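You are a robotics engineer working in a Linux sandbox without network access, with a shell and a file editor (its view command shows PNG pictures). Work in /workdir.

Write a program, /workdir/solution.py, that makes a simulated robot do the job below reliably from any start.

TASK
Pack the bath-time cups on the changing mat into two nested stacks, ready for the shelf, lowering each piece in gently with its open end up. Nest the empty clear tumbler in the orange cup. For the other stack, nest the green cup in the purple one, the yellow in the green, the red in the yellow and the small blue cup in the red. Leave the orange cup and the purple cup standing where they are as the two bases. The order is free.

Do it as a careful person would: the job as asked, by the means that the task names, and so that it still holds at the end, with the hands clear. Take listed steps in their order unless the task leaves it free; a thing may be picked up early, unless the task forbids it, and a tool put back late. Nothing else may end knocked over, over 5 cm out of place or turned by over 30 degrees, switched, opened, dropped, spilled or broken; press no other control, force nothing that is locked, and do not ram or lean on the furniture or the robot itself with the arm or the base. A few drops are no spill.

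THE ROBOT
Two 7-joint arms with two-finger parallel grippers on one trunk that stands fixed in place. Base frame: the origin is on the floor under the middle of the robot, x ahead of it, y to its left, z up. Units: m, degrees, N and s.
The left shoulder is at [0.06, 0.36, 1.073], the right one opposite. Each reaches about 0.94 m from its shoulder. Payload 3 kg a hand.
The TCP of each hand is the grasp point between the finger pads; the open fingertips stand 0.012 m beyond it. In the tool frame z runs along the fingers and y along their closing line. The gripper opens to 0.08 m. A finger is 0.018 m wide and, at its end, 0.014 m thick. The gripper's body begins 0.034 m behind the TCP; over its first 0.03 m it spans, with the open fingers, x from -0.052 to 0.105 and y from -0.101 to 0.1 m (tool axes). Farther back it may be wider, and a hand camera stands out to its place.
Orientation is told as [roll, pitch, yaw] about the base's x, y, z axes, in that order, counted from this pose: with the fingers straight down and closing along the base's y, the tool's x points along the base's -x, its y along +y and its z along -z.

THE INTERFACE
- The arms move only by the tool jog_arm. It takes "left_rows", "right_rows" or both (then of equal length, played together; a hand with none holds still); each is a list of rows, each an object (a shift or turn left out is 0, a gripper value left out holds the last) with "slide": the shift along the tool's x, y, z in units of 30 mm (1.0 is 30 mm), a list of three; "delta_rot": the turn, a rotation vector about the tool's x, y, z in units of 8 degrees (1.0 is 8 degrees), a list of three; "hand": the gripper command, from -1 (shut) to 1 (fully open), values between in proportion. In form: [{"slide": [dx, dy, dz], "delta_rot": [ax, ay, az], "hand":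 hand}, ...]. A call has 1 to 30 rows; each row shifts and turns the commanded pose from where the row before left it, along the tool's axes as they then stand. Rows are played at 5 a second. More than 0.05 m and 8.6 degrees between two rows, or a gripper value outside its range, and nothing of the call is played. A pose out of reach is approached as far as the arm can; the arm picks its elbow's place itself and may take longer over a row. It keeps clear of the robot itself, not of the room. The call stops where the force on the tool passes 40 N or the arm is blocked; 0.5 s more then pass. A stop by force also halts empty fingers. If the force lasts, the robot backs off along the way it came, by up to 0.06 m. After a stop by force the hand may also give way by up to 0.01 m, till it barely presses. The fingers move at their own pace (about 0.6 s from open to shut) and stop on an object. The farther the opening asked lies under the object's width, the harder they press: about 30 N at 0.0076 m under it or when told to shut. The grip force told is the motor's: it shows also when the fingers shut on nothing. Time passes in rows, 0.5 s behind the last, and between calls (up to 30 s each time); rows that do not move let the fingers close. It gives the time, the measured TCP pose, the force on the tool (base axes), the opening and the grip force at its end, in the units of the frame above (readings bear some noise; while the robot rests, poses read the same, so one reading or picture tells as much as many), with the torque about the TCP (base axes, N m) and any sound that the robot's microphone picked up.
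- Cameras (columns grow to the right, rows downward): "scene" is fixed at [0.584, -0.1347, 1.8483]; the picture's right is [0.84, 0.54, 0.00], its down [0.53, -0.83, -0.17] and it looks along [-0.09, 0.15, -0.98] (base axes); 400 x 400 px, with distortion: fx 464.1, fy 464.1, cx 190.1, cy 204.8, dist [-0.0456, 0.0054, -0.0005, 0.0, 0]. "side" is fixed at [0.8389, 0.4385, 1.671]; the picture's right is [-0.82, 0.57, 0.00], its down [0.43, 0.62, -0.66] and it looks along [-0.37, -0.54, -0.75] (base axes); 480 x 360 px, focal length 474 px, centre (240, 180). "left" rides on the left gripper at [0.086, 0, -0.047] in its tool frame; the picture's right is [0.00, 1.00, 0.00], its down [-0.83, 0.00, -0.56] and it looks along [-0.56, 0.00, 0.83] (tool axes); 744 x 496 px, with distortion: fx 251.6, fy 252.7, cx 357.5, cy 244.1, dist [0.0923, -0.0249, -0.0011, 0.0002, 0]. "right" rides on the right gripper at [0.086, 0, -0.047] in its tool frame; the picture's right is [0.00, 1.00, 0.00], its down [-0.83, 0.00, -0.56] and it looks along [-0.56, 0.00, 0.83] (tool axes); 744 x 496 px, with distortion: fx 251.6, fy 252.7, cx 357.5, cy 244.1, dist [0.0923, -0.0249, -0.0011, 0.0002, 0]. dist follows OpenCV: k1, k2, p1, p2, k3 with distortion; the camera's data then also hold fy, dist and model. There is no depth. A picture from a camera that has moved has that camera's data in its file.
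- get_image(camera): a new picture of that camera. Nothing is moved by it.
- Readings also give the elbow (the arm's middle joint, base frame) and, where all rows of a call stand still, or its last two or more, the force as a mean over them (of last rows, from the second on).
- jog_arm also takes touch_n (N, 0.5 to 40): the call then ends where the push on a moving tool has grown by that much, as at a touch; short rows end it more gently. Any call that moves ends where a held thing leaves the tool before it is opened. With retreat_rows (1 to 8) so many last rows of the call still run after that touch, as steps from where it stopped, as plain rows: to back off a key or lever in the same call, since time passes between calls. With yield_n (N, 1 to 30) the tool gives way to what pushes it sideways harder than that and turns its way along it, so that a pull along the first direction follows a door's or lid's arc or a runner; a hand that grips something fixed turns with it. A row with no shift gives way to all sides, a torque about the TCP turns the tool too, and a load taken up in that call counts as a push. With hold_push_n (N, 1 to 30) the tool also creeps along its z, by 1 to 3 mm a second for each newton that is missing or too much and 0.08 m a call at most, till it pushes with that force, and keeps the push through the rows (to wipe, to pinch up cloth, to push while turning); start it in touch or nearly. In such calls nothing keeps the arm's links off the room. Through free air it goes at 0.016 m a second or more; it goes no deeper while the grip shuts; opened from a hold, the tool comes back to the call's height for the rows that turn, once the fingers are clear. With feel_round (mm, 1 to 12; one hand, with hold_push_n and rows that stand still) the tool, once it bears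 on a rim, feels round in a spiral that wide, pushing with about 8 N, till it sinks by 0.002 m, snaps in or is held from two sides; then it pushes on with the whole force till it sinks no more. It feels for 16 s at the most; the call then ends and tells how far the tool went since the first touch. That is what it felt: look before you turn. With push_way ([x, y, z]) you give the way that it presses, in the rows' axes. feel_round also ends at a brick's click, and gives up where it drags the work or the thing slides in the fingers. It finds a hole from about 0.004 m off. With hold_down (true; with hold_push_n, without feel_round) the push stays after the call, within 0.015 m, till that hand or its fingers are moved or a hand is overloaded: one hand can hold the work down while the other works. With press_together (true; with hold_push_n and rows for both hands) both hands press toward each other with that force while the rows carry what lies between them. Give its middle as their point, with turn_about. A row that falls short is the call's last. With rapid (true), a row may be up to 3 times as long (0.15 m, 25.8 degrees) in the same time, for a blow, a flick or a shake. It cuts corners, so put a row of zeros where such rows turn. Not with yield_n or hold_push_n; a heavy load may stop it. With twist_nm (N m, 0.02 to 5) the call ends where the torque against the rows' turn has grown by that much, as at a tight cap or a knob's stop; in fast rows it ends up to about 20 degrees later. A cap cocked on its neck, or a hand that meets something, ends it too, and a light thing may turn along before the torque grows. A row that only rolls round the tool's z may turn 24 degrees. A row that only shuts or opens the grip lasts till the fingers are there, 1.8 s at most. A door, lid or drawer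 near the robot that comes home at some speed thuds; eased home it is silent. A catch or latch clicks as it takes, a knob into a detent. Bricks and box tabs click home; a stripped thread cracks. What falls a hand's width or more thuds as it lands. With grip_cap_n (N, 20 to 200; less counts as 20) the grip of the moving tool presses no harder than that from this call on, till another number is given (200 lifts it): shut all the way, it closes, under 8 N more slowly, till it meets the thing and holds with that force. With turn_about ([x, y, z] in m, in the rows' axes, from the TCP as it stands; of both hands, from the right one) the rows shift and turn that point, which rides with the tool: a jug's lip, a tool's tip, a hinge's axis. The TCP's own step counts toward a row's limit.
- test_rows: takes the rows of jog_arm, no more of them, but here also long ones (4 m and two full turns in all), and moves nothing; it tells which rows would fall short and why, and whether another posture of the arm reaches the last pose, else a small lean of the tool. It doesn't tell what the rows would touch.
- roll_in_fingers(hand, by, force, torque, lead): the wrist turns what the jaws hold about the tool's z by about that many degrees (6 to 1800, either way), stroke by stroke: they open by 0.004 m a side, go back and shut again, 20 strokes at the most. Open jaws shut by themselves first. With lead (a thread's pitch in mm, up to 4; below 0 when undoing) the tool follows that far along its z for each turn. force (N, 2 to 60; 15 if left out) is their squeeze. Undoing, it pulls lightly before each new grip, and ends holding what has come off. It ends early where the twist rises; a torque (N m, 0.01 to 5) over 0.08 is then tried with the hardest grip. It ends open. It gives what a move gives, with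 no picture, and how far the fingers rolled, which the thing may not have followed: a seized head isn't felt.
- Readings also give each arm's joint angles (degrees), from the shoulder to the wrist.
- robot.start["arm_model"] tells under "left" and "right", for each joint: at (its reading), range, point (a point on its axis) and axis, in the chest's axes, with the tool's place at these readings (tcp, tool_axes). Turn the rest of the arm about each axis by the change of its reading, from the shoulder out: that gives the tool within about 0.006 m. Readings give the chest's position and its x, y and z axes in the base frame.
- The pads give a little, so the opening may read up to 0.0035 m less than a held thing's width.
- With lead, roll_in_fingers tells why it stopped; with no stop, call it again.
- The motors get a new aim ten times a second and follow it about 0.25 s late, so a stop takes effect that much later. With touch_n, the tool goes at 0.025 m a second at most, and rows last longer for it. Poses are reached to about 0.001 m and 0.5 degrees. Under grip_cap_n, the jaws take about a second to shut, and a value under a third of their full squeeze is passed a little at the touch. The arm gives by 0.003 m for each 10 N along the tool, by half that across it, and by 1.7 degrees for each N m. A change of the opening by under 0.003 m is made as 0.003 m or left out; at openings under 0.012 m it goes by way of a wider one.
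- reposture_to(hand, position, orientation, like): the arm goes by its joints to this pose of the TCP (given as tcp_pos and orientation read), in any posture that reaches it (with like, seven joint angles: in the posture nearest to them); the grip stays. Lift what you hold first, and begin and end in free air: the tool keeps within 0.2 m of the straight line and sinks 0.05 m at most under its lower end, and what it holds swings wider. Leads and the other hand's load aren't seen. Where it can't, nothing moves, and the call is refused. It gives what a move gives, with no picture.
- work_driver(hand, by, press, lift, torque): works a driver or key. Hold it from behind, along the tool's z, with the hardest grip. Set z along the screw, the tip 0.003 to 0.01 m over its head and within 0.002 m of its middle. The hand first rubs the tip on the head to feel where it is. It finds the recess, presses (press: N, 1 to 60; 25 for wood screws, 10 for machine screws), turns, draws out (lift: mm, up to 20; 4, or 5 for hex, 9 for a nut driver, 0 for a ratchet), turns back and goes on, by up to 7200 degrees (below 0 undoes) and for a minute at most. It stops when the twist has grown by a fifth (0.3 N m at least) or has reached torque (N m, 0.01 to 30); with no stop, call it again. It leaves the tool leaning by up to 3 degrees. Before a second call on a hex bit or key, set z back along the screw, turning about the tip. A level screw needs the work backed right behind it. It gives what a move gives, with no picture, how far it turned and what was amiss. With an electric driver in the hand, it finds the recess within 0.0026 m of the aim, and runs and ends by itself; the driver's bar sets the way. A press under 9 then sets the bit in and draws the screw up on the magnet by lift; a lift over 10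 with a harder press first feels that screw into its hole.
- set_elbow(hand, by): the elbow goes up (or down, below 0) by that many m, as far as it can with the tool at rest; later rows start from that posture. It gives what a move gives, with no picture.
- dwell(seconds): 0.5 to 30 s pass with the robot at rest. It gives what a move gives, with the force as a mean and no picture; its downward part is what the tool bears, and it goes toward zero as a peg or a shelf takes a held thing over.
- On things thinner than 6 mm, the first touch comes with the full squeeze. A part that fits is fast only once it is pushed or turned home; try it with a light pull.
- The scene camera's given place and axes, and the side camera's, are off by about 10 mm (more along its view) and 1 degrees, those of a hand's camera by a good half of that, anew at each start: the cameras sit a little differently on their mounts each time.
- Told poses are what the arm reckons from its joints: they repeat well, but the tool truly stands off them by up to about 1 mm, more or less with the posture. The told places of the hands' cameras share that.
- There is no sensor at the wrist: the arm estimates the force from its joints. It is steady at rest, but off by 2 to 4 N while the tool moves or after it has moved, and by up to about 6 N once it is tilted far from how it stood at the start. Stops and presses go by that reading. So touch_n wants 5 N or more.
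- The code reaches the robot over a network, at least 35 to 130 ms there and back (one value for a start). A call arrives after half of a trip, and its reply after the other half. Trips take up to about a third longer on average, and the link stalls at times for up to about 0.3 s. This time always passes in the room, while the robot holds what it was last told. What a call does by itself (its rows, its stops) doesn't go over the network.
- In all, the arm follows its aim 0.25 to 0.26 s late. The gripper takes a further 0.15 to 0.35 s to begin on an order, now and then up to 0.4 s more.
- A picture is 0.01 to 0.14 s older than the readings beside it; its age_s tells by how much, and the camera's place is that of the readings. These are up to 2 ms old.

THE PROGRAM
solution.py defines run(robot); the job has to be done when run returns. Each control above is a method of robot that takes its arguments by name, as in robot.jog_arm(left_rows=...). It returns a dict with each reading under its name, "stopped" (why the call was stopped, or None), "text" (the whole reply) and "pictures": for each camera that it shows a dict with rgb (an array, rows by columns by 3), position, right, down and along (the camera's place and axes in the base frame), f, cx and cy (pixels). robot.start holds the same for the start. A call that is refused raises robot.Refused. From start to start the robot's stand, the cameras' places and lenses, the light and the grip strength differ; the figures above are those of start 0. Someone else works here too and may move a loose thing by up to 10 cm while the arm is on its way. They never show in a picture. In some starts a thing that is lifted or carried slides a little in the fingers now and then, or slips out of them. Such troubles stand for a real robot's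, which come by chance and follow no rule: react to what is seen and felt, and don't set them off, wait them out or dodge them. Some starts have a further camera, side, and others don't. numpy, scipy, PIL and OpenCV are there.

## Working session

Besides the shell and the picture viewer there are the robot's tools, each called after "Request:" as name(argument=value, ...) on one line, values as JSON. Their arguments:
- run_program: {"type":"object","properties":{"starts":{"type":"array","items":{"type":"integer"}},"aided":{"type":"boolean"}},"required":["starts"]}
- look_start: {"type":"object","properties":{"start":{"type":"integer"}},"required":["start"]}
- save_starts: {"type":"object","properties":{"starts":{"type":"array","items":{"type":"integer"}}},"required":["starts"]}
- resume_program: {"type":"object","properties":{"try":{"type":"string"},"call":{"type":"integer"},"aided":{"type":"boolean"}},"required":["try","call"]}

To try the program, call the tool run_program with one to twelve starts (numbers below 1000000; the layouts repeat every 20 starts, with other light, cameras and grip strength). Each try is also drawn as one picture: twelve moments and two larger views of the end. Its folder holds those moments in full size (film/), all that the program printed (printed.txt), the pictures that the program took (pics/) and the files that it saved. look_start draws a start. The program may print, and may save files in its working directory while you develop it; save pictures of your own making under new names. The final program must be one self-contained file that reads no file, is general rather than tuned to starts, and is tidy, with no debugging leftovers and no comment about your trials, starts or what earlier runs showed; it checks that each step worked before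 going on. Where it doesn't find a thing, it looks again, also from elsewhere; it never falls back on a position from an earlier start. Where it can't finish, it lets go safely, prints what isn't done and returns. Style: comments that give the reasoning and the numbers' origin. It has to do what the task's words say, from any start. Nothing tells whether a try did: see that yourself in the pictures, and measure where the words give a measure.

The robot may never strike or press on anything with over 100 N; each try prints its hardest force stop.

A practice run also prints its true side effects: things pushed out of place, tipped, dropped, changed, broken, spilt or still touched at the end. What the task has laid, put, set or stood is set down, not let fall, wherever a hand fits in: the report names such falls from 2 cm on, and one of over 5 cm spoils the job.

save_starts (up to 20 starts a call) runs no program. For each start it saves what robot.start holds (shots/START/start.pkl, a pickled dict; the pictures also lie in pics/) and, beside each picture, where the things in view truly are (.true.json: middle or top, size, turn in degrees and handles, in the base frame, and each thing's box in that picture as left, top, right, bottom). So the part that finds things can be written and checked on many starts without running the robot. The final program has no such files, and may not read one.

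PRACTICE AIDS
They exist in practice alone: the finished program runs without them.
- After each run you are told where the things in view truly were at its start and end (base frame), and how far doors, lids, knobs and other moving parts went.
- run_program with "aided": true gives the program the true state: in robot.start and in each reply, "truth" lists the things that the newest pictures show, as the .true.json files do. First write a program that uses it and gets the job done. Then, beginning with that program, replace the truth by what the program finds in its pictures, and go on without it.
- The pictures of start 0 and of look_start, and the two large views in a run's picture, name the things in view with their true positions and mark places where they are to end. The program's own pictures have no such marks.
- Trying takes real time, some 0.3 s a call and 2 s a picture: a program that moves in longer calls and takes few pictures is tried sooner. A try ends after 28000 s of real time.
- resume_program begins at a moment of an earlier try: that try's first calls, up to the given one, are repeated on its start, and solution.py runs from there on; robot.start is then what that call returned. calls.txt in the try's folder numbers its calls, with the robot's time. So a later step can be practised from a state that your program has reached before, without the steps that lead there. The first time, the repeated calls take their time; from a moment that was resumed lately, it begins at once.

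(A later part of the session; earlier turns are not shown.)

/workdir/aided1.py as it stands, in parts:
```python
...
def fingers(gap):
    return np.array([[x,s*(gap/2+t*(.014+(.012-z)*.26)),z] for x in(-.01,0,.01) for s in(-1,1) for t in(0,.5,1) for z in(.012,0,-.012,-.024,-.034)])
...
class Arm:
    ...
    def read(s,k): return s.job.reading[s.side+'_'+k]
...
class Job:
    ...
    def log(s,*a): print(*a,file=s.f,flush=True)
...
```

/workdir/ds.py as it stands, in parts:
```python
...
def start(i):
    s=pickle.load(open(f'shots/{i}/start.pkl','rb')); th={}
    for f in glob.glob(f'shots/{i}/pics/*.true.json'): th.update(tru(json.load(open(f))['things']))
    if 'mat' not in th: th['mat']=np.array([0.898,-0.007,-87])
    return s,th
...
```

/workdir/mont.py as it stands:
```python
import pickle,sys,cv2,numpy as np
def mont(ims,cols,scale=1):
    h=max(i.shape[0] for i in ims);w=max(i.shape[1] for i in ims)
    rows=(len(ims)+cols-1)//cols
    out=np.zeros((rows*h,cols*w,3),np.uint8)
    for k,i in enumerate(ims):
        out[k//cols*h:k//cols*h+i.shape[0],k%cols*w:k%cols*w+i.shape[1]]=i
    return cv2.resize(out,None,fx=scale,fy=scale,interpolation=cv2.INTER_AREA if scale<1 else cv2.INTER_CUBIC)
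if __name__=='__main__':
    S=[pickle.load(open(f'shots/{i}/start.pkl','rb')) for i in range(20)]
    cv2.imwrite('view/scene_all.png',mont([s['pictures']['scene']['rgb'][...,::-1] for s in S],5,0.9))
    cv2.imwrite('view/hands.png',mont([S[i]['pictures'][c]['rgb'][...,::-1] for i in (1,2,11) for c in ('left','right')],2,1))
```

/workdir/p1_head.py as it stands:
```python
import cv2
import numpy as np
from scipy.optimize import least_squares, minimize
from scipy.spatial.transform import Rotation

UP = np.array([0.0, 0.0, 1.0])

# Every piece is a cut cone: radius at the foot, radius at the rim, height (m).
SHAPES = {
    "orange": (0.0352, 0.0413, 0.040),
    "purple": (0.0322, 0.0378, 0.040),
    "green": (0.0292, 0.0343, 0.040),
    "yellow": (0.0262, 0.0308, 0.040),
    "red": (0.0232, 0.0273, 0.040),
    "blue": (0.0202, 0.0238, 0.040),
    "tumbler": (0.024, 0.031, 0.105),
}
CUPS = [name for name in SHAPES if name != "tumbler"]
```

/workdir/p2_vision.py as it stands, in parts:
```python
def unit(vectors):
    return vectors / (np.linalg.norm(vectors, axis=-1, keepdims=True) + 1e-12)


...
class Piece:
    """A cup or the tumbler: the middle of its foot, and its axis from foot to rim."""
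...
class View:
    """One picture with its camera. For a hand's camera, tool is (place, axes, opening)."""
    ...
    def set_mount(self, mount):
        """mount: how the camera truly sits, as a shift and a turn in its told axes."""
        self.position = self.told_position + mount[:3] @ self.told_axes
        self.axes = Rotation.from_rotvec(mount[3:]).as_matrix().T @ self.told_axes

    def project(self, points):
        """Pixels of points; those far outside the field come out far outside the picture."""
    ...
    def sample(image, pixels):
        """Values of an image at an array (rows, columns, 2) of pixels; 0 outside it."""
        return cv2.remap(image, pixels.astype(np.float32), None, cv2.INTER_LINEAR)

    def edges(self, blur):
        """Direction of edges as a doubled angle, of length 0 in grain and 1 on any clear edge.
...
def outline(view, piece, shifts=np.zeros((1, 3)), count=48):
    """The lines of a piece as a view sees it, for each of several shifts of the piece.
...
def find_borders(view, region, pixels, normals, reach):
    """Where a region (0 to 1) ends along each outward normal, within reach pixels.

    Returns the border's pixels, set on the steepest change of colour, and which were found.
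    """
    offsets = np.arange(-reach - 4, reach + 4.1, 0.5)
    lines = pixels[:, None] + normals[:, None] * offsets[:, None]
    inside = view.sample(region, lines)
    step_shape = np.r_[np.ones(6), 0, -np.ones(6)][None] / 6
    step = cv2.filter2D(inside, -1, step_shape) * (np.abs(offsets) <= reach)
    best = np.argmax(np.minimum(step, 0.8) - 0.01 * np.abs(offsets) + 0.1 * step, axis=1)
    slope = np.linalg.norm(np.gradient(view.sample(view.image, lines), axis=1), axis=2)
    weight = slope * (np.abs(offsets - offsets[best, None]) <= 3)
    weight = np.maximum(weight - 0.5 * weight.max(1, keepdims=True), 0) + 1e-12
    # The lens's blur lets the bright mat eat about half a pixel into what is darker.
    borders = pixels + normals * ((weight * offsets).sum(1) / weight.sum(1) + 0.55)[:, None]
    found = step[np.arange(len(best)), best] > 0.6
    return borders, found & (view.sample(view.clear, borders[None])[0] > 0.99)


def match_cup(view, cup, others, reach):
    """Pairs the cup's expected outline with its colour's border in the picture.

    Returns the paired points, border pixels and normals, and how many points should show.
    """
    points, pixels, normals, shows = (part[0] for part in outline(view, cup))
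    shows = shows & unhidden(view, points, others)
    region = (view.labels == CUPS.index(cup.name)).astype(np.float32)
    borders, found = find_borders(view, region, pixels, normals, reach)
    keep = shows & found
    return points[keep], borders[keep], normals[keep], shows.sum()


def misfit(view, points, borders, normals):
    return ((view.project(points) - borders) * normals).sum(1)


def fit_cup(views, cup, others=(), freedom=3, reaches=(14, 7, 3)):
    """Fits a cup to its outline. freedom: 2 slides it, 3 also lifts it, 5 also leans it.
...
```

```bash
cd /workdir && sed -i 's/"tumbler": (0.024, 0.031, 0.105)/"tumbler": (0.025, 0.0312, 0.105)/' p1_head.py && cat > p3_search.py <<'E'


def patches(view, name):
    """Direction and distance (from its apparent size) of each patch of a cup's colour."""
    region = cv2.morphologyEx((view.labels == CUPS.index(name)).astype(np.uint8), cv2.MORPH_OPEN, np.ones((3, 3)))
    contours = cv2.findContours(region, cv2.RETR_EXTERNAL, cv2.CHAIN_APPROX_NONE)[0]
    for contour in sorted(contours, key=cv2.contourArea, reverse=True)[:5]:
        if cv2.contourArea(contour) > 80:
            rays = view.rays(contour[:, 0])
            direction = unit(rays.mean(0))
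            yield direction, SHAPES[name][1] / np.linalg.norm(np.cross(rays, direction), axis=1).mean()


def locate_cups(views):
    """The largest group of cups that stand near each other at one height, roughly placed.

    Bottles, labels and wood share the cups' colours, but not their outlines and company.
    """
    seen = []
    for view in views:
        for name in CUPS:
            for direction, distance in patches(view, name):
                guess = Piece(name, view.position + direction * distance - UP * SHAPES[name][2] / 2)
                cup, share, _ = fit_cup([view], guess)
                if share > 0.7 and np.linalg.norm(cup.middle - view.position) < 1.5:
                    seen.append(cup)
    groups = [[cup for cup in seen if np.linalg.norm((cup.foot - seed.foot) * [1, 1, 7]) < 0.35] for seed in seen]
    return max(groups, key=lambda group: len({cup.name for cup in group}) + 0.1 * len(group), default=[])


def pad_borders(view, reach):
    """Pairs the tips and backs of the black finger pads with their borders in the picture."""
    place, axes, gap = view.tool
    # On the pads' front faces (tool x = 9 mm); the figures are measured from the hand's pictures.
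    tips = [[0.009, gap / 2 + y, 0.0102, 0, 0, 1] for y in np.linspace(0.002, 0.0065, 6)]
    backs = [[0.009, gap / 2 + 0.0096, z, 0, 1, 0] for z in np.linspace(-0.002, 0.009, 6)]
    marks = np.array(tips + backs).reshape(-1, 2, 3)
    marks = np.vstack([marks, marks * [1, -1, 1]]) @ axes.T
    points, outward = place + marks[:, 0], marks[:, 1]
    pixels = view.project(points)
    normals = unit(view.project(points + 1e-4 * np.cross(outward, axes[:, 0])) - pixels)[:, ::-1] * [1, -1]
    normals *= np.sign(((view.project(points + 1e-4 * outward) - pixels) * normals).sum(1))[:, None]
    borders, found = find_borders(view, (view.image.max(2) < 0.36).astype(np.float32), pixels, normals, reach)
    return points[found], borders[found], normals[found]


def calibrate(views, floor):
    """Finds how a hand's camera truly sits and how high the mat lies, from several views of the cups.

    Returns the mount, the mat's height and the cups, which all views then agree on.
    """
    sightings = []
    for view in views:
        for name in CUPS:
            fits = []
            for direction, distance in patches(view, name):
                guess = Piece(name, view.position + direction * distance - UP * SHAPES[name][2] / 2)
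                cup, share, count = fit_cup([view], guess)
                if share > 0.6 and count > 20 and abs(cup.foot[2] - floor) < 0.06:
                    fits.append((count, cup))
            if fits:
                cup = max(fits, key=lambda fit: fit[0])[1]
                sightings.append((view, cup, *match_cup(view, cup, (), 3)[:3]))
    names = [name for name in CUPS if any(cup.name == name for _, cup, *_ in sightings)]
    if len(sightings) < 8:
        return None
    places = [np.median([cup.foot[:2] for _, cup, *_ in sightings if cup.name == name], axis=0) for name in names]
    state = np.r_[np.zeros(6), np.median([cup.foot[2] for _, cup, *_ in sightings]), np.ravel(places)]

    def foot(state, name):
        return np.r_[state[7:].reshape(-1, 2)[names.index(name)], state[6]]

    def residuals(state, pads):
        for view in views:
            view.set_mount(state[:6])
        # Neighbouring points err alike, so the mount's tolerance (5 mm, 0.6 degrees) counts thrice.
        return np.concatenate([misfit(view, points - cup.foot + foot(state, cup.name), borders, normals)
                               for view, cup, points, borders, normals in sightings]
                              + [misfit(view, *match) for view, match in pads]
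                              + [state[:3] / 0.005, state[3:6] / 0.01] * 3)

    # The cups alone bring the camera near enough for the pads to be found; those then tie it to the fingers.
    for reach, spread in ((0, 5), (0, 1), (14, 1), (5, 0.7)):
        pads = [(view, pad_borders(view, reach)) for view in views if reach]
        state = least_squares(residuals, state, args=(pads,), loss="cauchy", f_scale=spread, x_scale=0.001, max_nfev=15).x
        residuals(state, pads)
    return state[:6], state[6], {name: Piece(name, foot(state, name)) for name in names}


def edge_score(views, piece, shifts, blur, count=48):
    """How well the pictures' edges run along the piece's lines (up to 1), for each shift of it."""
    total, shown = 0, 0
    for view in views:
        _, pixels, normals, shows = outline(view, piece, shifts, count)
        field = view.sample(view.edges(blur), pixels)
        nx, ny = normals[..., 0], normals[..., 1]
        total = total + ((field[..., 0] * (nx * nx - ny * ny) + field[..., 1] * 2 * nx * ny) * shows).sum(1)
        shown = shown + shows.sum(1)
    # Counting at least half the outline keeps a short arc on a chance edge from scoring high.
    return total / np.maximum(shown, 0.5 * len(views) * shows.shape[1])


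def grid(radius, step):
    """Level shifts that fill a circle."""
    line = np.arange(-int(radius / step), int(radius / step) + 1) * step
    shifts = np.stack(np.meshgrid(line, line, [0.0]), -1).reshape(-1, 3)
    return shifts[np.linalg.norm(shifts, axis=1) <= radius]


def find_tumbler(views, guess, radius, others=()):
    """The place within radius of a guess where the tumbler's lines show best, and its score."""
    shifts = grid(radius, 0.004)
    for other in others:
        shifts = shifts[other.distance(guess.foot + shifts + 0.01 * UP) > 0.02]
    if not len(shifts):
        return guess, 0.0
    scores = np.concatenate([edge_score(views, guess, part, 2.5, 24)
                             for part in np.array_split(shifts, len(shifts) // 2000 + 1)])
    finds = []
    for _ in range(4):
        best = shifts[scores.argmax()]
        scores[np.linalg.norm(shifts - best, axis=1) < 0.012] = -1
        fine = best + grid(0.005, 0.0005)
        fine_scores = edge_score(views, guess, fine, 1.2)
        finds.append((Piece(guess.name, guess.foot + fine[fine_scores.argmax()], guess.axis), fine_scores.max()))
    return max(finds, key=lambda find: find[1])
E
python3 - <<'E'
import re
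s=open('/workdir/p2_vision.py').read()
s=s.replace('''    found = step[np.arange(len(best)), best] > 0.6
    return borders, found & (view.sample(view.clear, borders[None])[0] > 0.99)''','''    return borders, step[np.arange(len(best)), best] > 0.6''')
s=s.replace('''    keep = shows & found
''','''    keep = shows & found & (view.sample(view.clear, borders[None])[0] > 0.99)
''')
open('/workdir/p2_vision.py','w').write(s)
E
cat > lib.py <<'E'
import os
exec(''.join(open('/workdir/'+f).read() for f in('p1_head.py','p2_vision.py','p3_search.py')))
import pickle,glob,ds,time,sys
from mont import mont
np.set_printoptions(suppress=True,linewidth=200)
def ori(rpy): return Rotation.from_euler('xyz',rpy,degrees=True).as_matrix()@np.diag([-1.,1,-1])
def mkview(d,mount=np.zeros(6)):
    r=d['reading'];a=d['side']
    return View(d['pic'],mount,(np.array(r[a+'_tcp_pos']),ori(r[a+'_orientation']),r[a+'_finger_gap']))
def draw(v,pieces,scale=1):
    im=np.ascontiguousarray((np.clip(v.image*0.8,0,1)*255).astype(np.uint8)[...,::-1]); im=cv2.resize(im,None,fx=scale,fy=scale)
    for p in pieces:
        _,px,_,sh=outline(v,p)
        for q in px[0][sh[0]]: cv2.circle(im,tuple(((q+.5)*scale).astype(int).tolist()),1,(255,0,255) if p.name!='purple' else (0,255,255),-1)
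    return im
E
cat > t_start.py <<'E'
from lib import *
for i in range(20):
    s,th=ds.start(i); t0=time.time()
    V=[View(p,tool=(np.array(s[k+'_tcp_pos']),ori(s[k+'_orientation']),s[k+'_finger_gap']) if k in('left','right') else None) for k,p in s['pictures'].items()]
    G=locate_cups(V)
    err=np.array([c.foot-th[c.name] for c in G if c.name in th])
    print(i,len(V),len(G),len({c.name for c in G}),'median',(np.median(err,0)*1000).round(0),'max',(abs(err).max(0)*1000).round(0),round(time.time()-t0,1))
E
python3 t_start.py
```

```text
0 4 22 6 median [ 1.  6. -4.] max [11. 23. 43.] 0.6
1 4 19 6 median [-7.  5.  1.] max [14. 20. 17.] 0.6
2 4 23 6 median [-3.  1.  1.] max [11. 45. 52.] 0.7
3 4 24 6 median [-3. -2. -2.] max [10. 52. 27.] 0.6
4 4 22 6 median [ 5. -4. -2.] max [29. 22. 33.] 0.6
5 4 24 6 median [-3.  1.  5.] max [ 76. 104.  57.] 0.5
6 4 21 6 median [-0.  2.  3.] max [22. 10. 12.] 0.6
7 4 20 6 median [-3. -2.  0.] max [11. 11. 23.] 0.5
8 4 24 6 median [-0.  5.  2.] max [17. 18. 24.] 0.5
9 4 24 6 median [ 2. -3.  7.] max [28. 44. 27.] 0.5
10 4 20 6 median [ 9.  2. -4.] max [20. 17. 57.] 0.5
11 4 21 6 median [-1.  0. -2.] max [11.  7. 39.] 0.6
12 4 23 6 median [ 2. -3.  2.] max [ 8. 22. 31.] 0.5
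13 4 21 6 median [ 0. -3. -0.] max [23. 10. 21.] 0.5
14 4 21 6 median [0. 1. 5.] max [10. 16. 23.] 0.5
15 4 23 6 median [-3. -3. -5.] max [ 6. 18. 35.] 0.6
16 4 18 6 median [-1.  1.  7.] max [36. 52. 47.] 0.6
17 4 21 6 median [ 3.  6. -1.] max [27. 14. 19.] 0.6
18 4 20 6 median [ 1. -0. 13.] max [ 9.  9. 56.] 0.6
19 4 23 6 median [-3.  3. 10.] max [14. 20. 41.] 0.6
```

```bash
cd /workdir && cat > t_cal.py <<'E'
from lib import *
mounts=pickle.load(open('mounts.pkl','rb')); out={}
for fn in sorted(mounts):
    L=pickle.load(open(fn,'rb'))[:5]; th={}
    for d in L: th.update(ds.tru(d['truth']))
    V=[mkview(d) for d in L[:4]]; t0=time.time()
    m,z,C=calibrate(V,0.94); t1=time.time(); out[fn]=(m,z)
    err=np.array([C[n].foot-th[n] for n in C])*1000
    c=np.mean([p.foot for p in C.values()],0)
    T,sc=find_tumbler(V,Piece('tumbler',c),0.28,C.values()); t2=time.time()
    T2,sc2=find_tumbler(V,Piece('tumbler',c),0.28,list(C.values())+[T])
    hv=mkview(L[4],m); T3,sc3=find_tumbler([hv],T,0.1,C.values()); T4,sc4=find_tumbler([hv],T,0.1,list(C.values())+[T3])
    print(fn[5:16],len(C),'dmount',((m-mounts[fn])[:3]*1000).round(1),np.degrees(m-mounts[fn])[3:].round(2),'err',err.mean(0).round(1),abs(err).max(0).round(1),'| tumb',((T.foot-th['tumbler'])*1000)[:2].round(1),round(sc,2),round(sc2,2),'hover',((T3.foot-th['tumbler'])*1000)[:2].round(1),round(sc3,2),round(sc4,2),'t',round(t1-t0,1),round(t2-t1,1))
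pickle.dump(out,open('cal.pkl','wb'))
E
python3 t_cal.py
```

```text
004_start0/ 6 dmount [1.3 0.2 0.1] [-0.07 -0.02 -0.08] err [ 1.5  0.8 -0.2] [1.9 1.1 0.2] | tumb [ 1.2 -0.2] 0.56 0.21 hover [1.7 0.8] 0.53 0.24 t 1.0 0.8
004_start1/ 6 dmount [-0.1 -0.1 -0.1] [-0.19 -0.05  0.27] err [ 1.5 -0.4 -0.6] [2.4 1.1 0.6] | tumb [-0.3  0.4] 0.5 0.16 hover [ 0.7 -0.1] 0.56 0.28 t 1.1 0.8
004_start11 6 dmount [ 1.3 -0.6  1.2] [-0.14 -0.28  0.53] err [ 1.2 -1.  -0.9] [1.6 1.7 0.9] | tumb [ 0.4 -1.2] 0.46 0.27 hover [-0.1 -1.2] 0.63 0.33 t 1.0 0.8
005_start11 6 dmount [-0.5 -0.4 -0.3] [-0.03 -0.06  0.2 ] err [ 1.1 -0.6 -0.8] [1.5 1.2 0.8] | tumb [ 0.2 -0.8] 0.45 0.25 hover [0.2 1.7] 0.43 0.23 t 1.0 0.8
006_start1/ 6 dmount [ 0.5  0.3 -0.6] [-0.07 -0.19  0.18] err [ 1.4 -0.5 -1.3] [2.1 1.2 1.3] | tumb [-0.4  0.9] 0.51 0.17 hover [0.1 0.9] 0.55 0.29 t 1.0 0.9
006_start14 6 dmount [ 0.3  1.1 -1. ] [ 0.15  0.02 -0.03] err [-0.3  0.4  0.9] [0.8 0.7 0.9] | tumb [-0.1  0.3] 0.49 0.24 hover [-2.6 -0.2] 0.48 0.26 t 1.3 1.0
006_start17 6 dmount [-0.3  0.6 -0.9] [ 0.   -0.05  0.27] err [ 0.8 -0.4  1.5] [1.6 1.3 1.5] | tumb [-0.1 -0.1] 0.54 0.24 hover [-3.1 -2.1] 0.58 0.37 t 1.3 1.0
006_start2/ 6 dmount [ 0.5  0.9 -0.3] [0.07 0.02 0.13] err [ 1.2  0.2 -0.2] [1.6 0.6 0.2] | tumb [-0.1 -1. ] 0.59 0.21 hover [1.4 1. ] 0.59 0.24 t 1.2 1.0
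006_start3/ 6 dmount [ 2.1 -1.3 -0.1] [-0.27 -0.36  0.25] err [-0.1  0.5  1.2] [1.  1.4 1.2] | tumb [-1.4  0. ] 0.47 0.17 hover [0.1 2. ] 0.37 0.23 t 1.2 1.0
006_start4/ 6 dmount [ 0.   0.2 -0.3] [ 0.09 -0.1   0.14] err [-0.4 -0.3 -0.6] [0.7 1.1 0.6] | tumb [-1.2  1. ] 0.59 0.2 hover [-1.2 -0. ] 0.66 0.44 t 1.2 0.9
006_start5/ 6 dmount [ 1.5 -0.4  0.5] [-0.17 -0.27  0.04] err [ 0.9 -0.2 -0.4] [1.4 0.6 0.4] | tumb [ 0.6 -2. ] 0.55 0.21 hover [1.1 1. ] 0.59 0.25 t 1.1 0.9
006_start7/ 6 dmount [ 0.1 -0.4 -0.5] [-0.12 -0.07  0.21] err [ 0.8 -0.2 -1.2] [1.6 1.1 1.2] | tumb [-1.5  0.1] 0.57 0.18 hover [-0.   1.1] 0.64 0.46 t 1.1 0.9
```

```bash
cd /workdir && cat >> p3_search.py <<'E'


class Mat:
    """The changing mat: a level floor between two raised sides."""

    # Its cross-section, measured from its end's silhouette: distance from the middle line, rise.
    PROFILE = ([0.0, 0.15, 0.222, 0.25], [0.0, 0.0, 0.076, 0.076])

    def __init__(self, views, floor, cups):
        """Finds the two long edges, where the white mat ends against darker things."""
        self.floor = floor
        feet = np.array([cup.foot for cup in cups])
        centre = np.r_[feet[:, :2].mean(0), floor]
        offsets = np.arange(-0.15, 0.151, 0.005)
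        # The blue channel tells the mat best from wood and tiles.
        blues = [np.log(view.image[..., 2] + 0.05) for view in views]
        best = -np.inf
        for angle in np.radians(np.arange(0, 180, 2)):
            across = np.array([np.cos(angle), np.sin(angle), 0])
            line = centre + 0.065 * UP + np.arange(-0.3, 0.301, 0.02)[:, None] * np.cross(UP, across)
            score = -1e3 * (np.abs(((feet - centre) @ across)[:, None] - offsets).max(0) > 0.16)
            for side in (-1, 1):
                for view, blue in zip(views, blues):
                    inner, outer = (view.project(line + (offsets + side * half)[:, None, None] * across)
                                    for half in (0.238, 0.262))
                    shown = view.sample(view.clear, inner) * view.sample(view.clear, outer)
                    score += (shown * np.tanh(3 * (view.sample(blue, inner) - view.sample(blue, outer)))).sum(1)
            if score.max() > best:
                best, self.across = score.max(), across
                self.middle = centre + offsets[score.argmax()] * across

    def clearance(self, points):
        """Height of points over the mat, taken square to its slopes."""
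        rise = np.interp(np.abs((points - self.middle) @ self.across), *self.PROFILE)
        return (points[..., 2] - self.floor - rise) * np.where(rise > 0, 0.7, 1)
E
cat > t_mat.py <<'E'
from lib import *
cal=pickle.load(open('cal.pkl','rb'))
for fn in sorted(cal):
    L=pickle.load(open(fn,'rb'))[:5]; th={}
    i=int(fn.split('start')[1].split('/')[0]); s,th0=ds.start(i)
    for d in L: th.update(ds.tru(d['truth']))
    m,z=cal[fn]; V=[mkview(d,m) for d in L[:4]]; t0=time.time()
    S=[View(s['pictures']['scene'])]; o=[]
    for W in(V,S,V+S):
        M=Mat(W,z,[Piece(n,th[n]) for n in CUPS])
        ang=np.degrees(np.arctan2(M.across[1],M.across[0])); 
        o.append((round(float((ang-th0['mat'][2]+90)%180-90),1),round(float((np.r_[th0['mat'][:2],0]-M.middle)@M.across*1000))))
    print(fn[5:16],o,round(time.time()-t0,1))
E
python3 t_mat.py
```

```text
004_start0/ [(0.0, 7), (-88.0, 100), (0.0, 12)] 0.5
004_start1/ [(1.0, -1), (-1.0, 4), (-1.0, 4)] 0.5
004_start11 [(1.0, 4), (-1.0, 4), (-1.0, 4)] 0.5
005_start11 [(1.0, -1), (-1.0, 4), (-1.0, 4)] 0.5
006_start1/ [(1.0, -6), (-1.0, 4), (1.0, -6)] 0.5
006_start14 [(-1.0, -1), (-1.0, -6), (-1.0, -1)] 0.5
006_start17 [(-1.0, -1), (87.0, 156), (-1.0, -1)] 0.5
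006_start2/ [(0.0, 11), (0.0, -9), (0.0, 6)] 0.5
006_start3/ [(-2.0, 12), (88.0, 101), (-2.0, 12)] 0.5
006_start4/ [(1.0, -6), (1.0, 9), (1.0, 4)] 0.5
006_start5/ [(2.0, 5), (0.0, -24), (-2.0, 6)] 0.5
006_start7/ [(1.0, -1), (-1.0, 19), (1.0, 4)] 0.5
```

```bash
cd /workdir && python3 - <<'E'
from lib import *
L=pickle.load(open('runs/006_start4/data.pkl','rb')); print([d['tag'] for d in L])
cv2.imwrite('view/a.png',mont([d['pic']['rgb'][...,::-1] for d in L if d['tag'].split()[-1] in('yellow','blue')][:15],3,0.75))
E
```

```text
['survey', 'survey', 'survey', 'survey', 'hover tumbler', 'around tumbler', 'lifted tumbler', 'over tumbler', 'seated tumbler', 'after tumbler', 'hover green', 'around green', 'lifted green', 'over green', 'seated green', 'after green', 'hover yellow', 'hover yellow', 'hover yellow', 'around yellow', 'lifted yellow', 'over yellow', 'seated yellow', 'after yellow', 'hover red', 'around red', 'lifted red', 'over red', 'seated red', 'after red', 'hover blue', 'around blue', 'lifted blue', 'over blue', 'seated blue', 'after blue']
```

View /workdir/view/a.png

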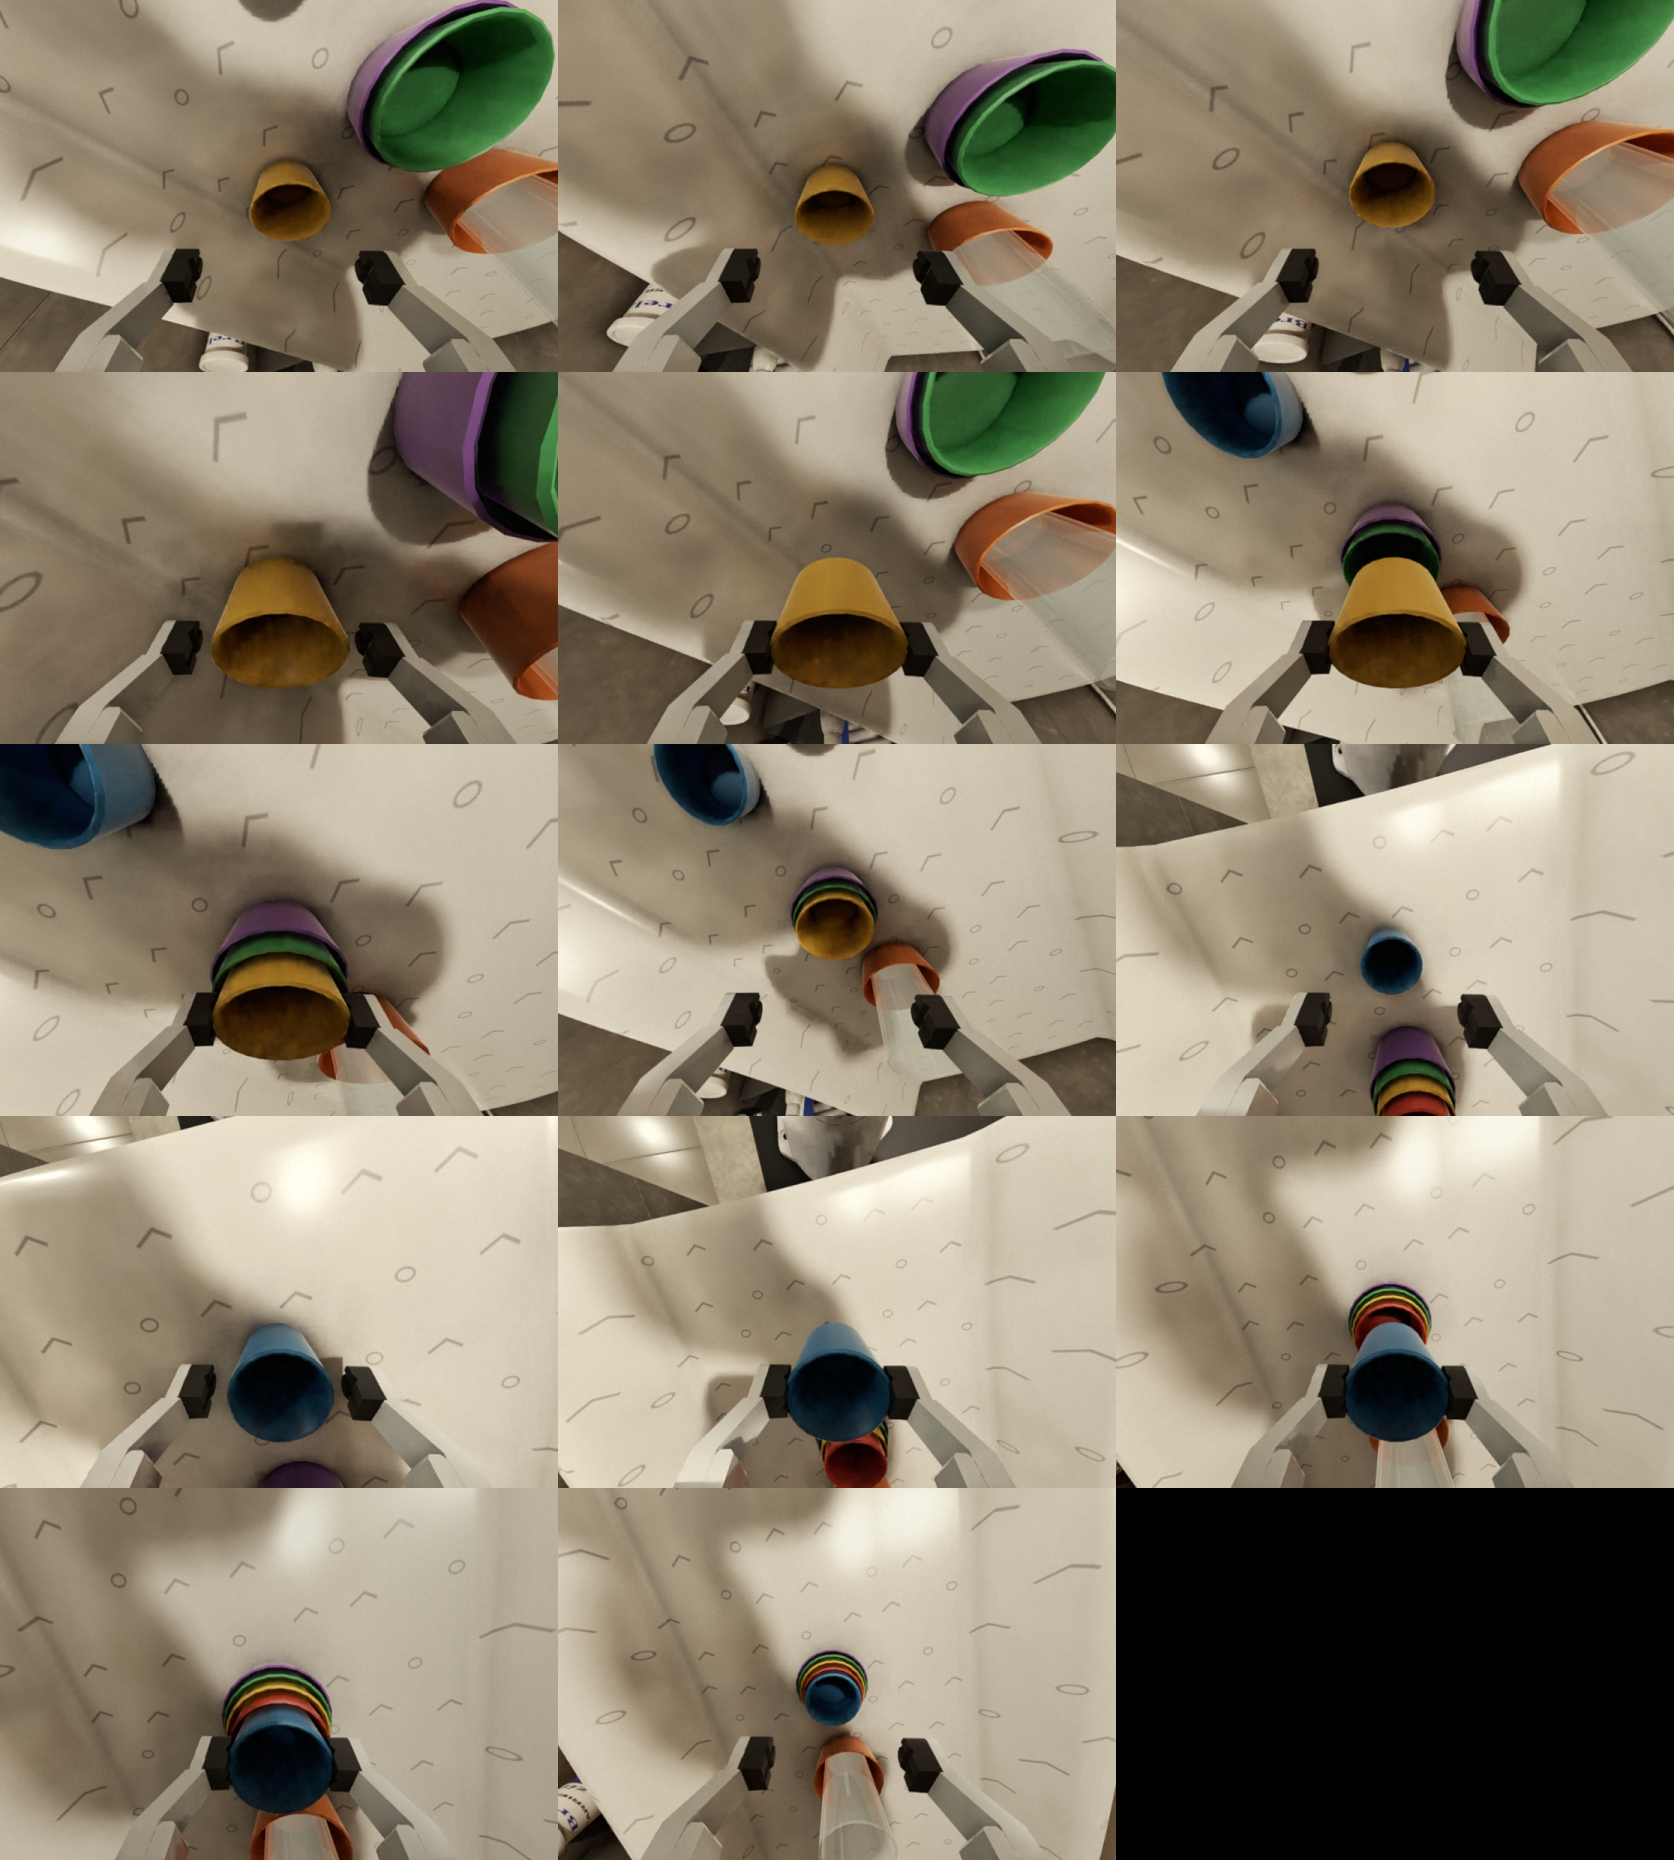

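```bash
cd /workdir && cat > t_track.py <<'E'
from lib import *
from collections import defaultdict
cal=pickle.load(open('cal.pkl','rb')); R=defaultdict(list)
INTO=dict(tumbler='orange',green='purple',yellow='green',red='yellow',blue='red')
rng=np.random.default_rng(0)
for fn in sorted(cal):
    L=pickle.load(open(fn,'rb')); th={}; m,z=cal[fn]
    for d in L:
        th.update(ds.tru(d['truth']))
        if d['tag']=='survey': continue
        stage,n=d['tag'].split()
        v=mkview(d,m); P={k:Piece(k,th[k]+UP*(z-0.929)) for k in SHAPES}
        def run(key,k,fr,noise):
            g=Piece(k,P[k].foot+rng.normal(size=3)*noise*[1,1,fr>2])
            c,sh,cnt=fit_cup([v],g,[p for q,p in P.items() if q!=k],fr)
            e=(c.foot-P[k].foot)*1000
            R[key].append([np.hypot(*e[:2]),abs(e[2]),c.lean,sh,cnt,fn[5:16]+' '+d['tag']])
        if n!='tumbler':
            if stage in('hover','around'): run(stage,n,2,0.002)
            if stage in('lifted','over'): run('held3',n,3,0.002);run('held5',n,5,0.002)
            if stage=='after': run('after3',n,3,0.002);run('after5',n,5,0.002)
        if stage in('over','lifted','after'):
            run(stage+' top',INTO[n],2,0.002)
            if n not in('tumbler','green'): run(stage+' base','purple',2,0.002)
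for k,r in R.items():
    a=np.array([x[:5] for x in r]); ok=a[:,4]>0
    print(k.ljust(12),len(a),ok.sum(),'xy',np.percentile(a[ok,0],[50,90,100]).round(1),'z',np.percentile(a[ok,1],[50,90,100]).round(1),'lean',np.percentile(a[ok,2],[50,90,100]).round(1),'share',np.percentile(a[ok,3],[0,10,50]).round(2),'cnt',np.percentile(a[ok,4],[0,10,50]), r[np.argmax(a[:,0]*ok)][5])
E
python3 t_track.py
```

```text
Traceback (most recent call last):
  File "/workdir/t_track.py", line 11, in <module>
    stage,n=d['tag'].split()
    ^^^^^^^
ValueError: not enough values to unpack (expected 2, got 1)
```

```bash
cd /workdir && sed -i "s/if d\['tag'\]=='survey': continue/if ' ' not in d['tag']: continue/" t_track.py && python3 t_track.py
```

```text
lifted top   50 36 xy [1.8 3.8 5.1] z [0. 0. 0.] lean [0. 0. 0.] share [0.63 0.76 0.95] cnt [ 7.   9.5 17.5] 006_start7/ lifted tumbler
over top     49 49 xy [1.6 2.4 3.3] z [0. 0. 0.] lean [0. 0. 0.] share [0.47 0.51 0.82] cnt [ 8.  10.8 17. ] 006_start3/ over yellow
after top    49 38 xy [1.8 2.9 4.1] z [0. 0. 0.] lean [0. 0. 0.] share [0.26 0.44 0.64] cnt [ 5.  8. 15.] 006_start1/ after yellow
hover        48 48 xy [ 0.9  1.6 13.9] z [0. 0. 0.] lean [0. 0. 0.] share [0.67 0.71 0.84] cnt [37.  41.  50.5] 006_start4/ hover yellow
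around       39 39 xy [1.  2.1 3.2] z [0. 0. 0.] lean [0. 0. 0.] share [0.38 0.44 0.65] cnt [17. 21. 36.] 006_start3/ around yellow
held3        76 76 xy [1.  1.7 6.9] z [0.8 1.3 3.7] lean [0. 0. 0.] share [0.39 0.78 0.96] cnt [19. 32. 38.] 006_start1/ lifted red
held5        76 76 xy [ 0.9  1.5 12.5] z [0.5 1.1 5.3] lean [ 1.4  2.3 12.9] share [0.53 0.84 0.97] cnt [24.  33.5 38. ] 006_start1/ lifted red
after3       38 38 xy [2.  2.8 2.9] z [1.4 3.4 5.9] lean [0. 0. 0.] share [0.83 0.88 0.95] cnt [30. 33. 35.] 005_start11 after blue
after5       38 38 xy [1.  1.8 2.4] z [0.8 2.4 5.6] lean [2.6 3.5 4.6] share [0.82 0.9  0.96] cnt [30. 33. 36.] 006_start4/ after blue
lifted base  28 22 xy [1.3 2.6 3. ] z [0. 0. 0.] lean [0. 0. 0.] share [0.3  0.44 0.76] cnt [ 8.   8.3 15.5] 006_start7/ lifted yellow
over base    28 28 xy [2.  2.5 6.8] z [0. 0. 0.] lean [0. 0. 0.] share [0.33 0.4  0.53] cnt [ 6.  11.7 16.5] 004_start0/ over yellow
after base   28 28 xy [ 1.9  2.4 15.6] z [0. 0. 0.] lean [0. 0. 0.] share [0.43 0.45 0.53] cnt [ 9. 14. 17.] 004_start0/ after red
```

```bash
cd /workdir && python3 - <<'E'
from lib import *
cal=pickle.load(open('cal.pkl','rb')); ims=[]
for fn,tag,k,fr in(('006_start1','lifted red','red',5),('004_start0','after red','purple',2),('006_start3','around yellow','yellow',2),('006_start3','over yellow','green',2)):
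    fn=f'runs/{fn}/data.pkl'; L=pickle.load(open(fn,'rb')); th={}; m,z=cal[fn]
    for d in L:
        th.update(ds.tru(d['truth']))
        if d['tag']==tag: break
    v=mkview(d,m); P={q:Piece(q,th[q]+UP*(z-0.929)) for q in SHAPES}
    c,sh,cnt=fit_cup([v],P[k],[p for q,p in P.items() if q!=k],fr); print(tag,(c.foot-P[k].foot)*1000,c.lean,sh,cnt,[(t['size'][0],t['tilt']) for t in d['truth'] if t['name']=='stacking cup'])
    im=draw(v,[c],2); pts,b,nr,_=match_cup(v,c,[p for q,p in P.items() if q!=k],3)
    for q in b: cv2.circle(im,tuple(((q+.5)*2).astype(int).tolist()),2,(0,255,0),1)
    ims.append(im[250:900,350:1100])
cv2.imwrite('view/a.png',mont(ims,2,1))
E
```

```text
lifted red [12.37431735 -4.68789919 -4.37515917] 15.712828430141515 0.4897959183673469 24 [(0.083, 0), (0.069, 0), (0.076, 0), (0.062, 0), (0.055, 0), (0.048, 0)]
after red [1.91421434 1.1538601  0.        ] 0.0004051423590323553 0.5151515151515151 17 [(0.083, 0), (0.069, 0), (0.076, 0), (0.062, 1), (0.055, 0), (0.048, 0)]
around yellow [-2.34048204  2.17735997  0.        ] 0.0004051423590323553 0.6226415094339622 33 [(0.083, 0), (0.069, 0), (0.076, 0), (0.062, 0), (0.055, 0), (0.048, 0)]
over yellow [-3.02053634  1.27832151  0.        ] 0.0004051423590323553 0.47058823529411764 8 [(0.083, 0), (0.069, 0), (0.076, 0), (0.062, 0), (0.055, 0), (0.048, 0)]
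```

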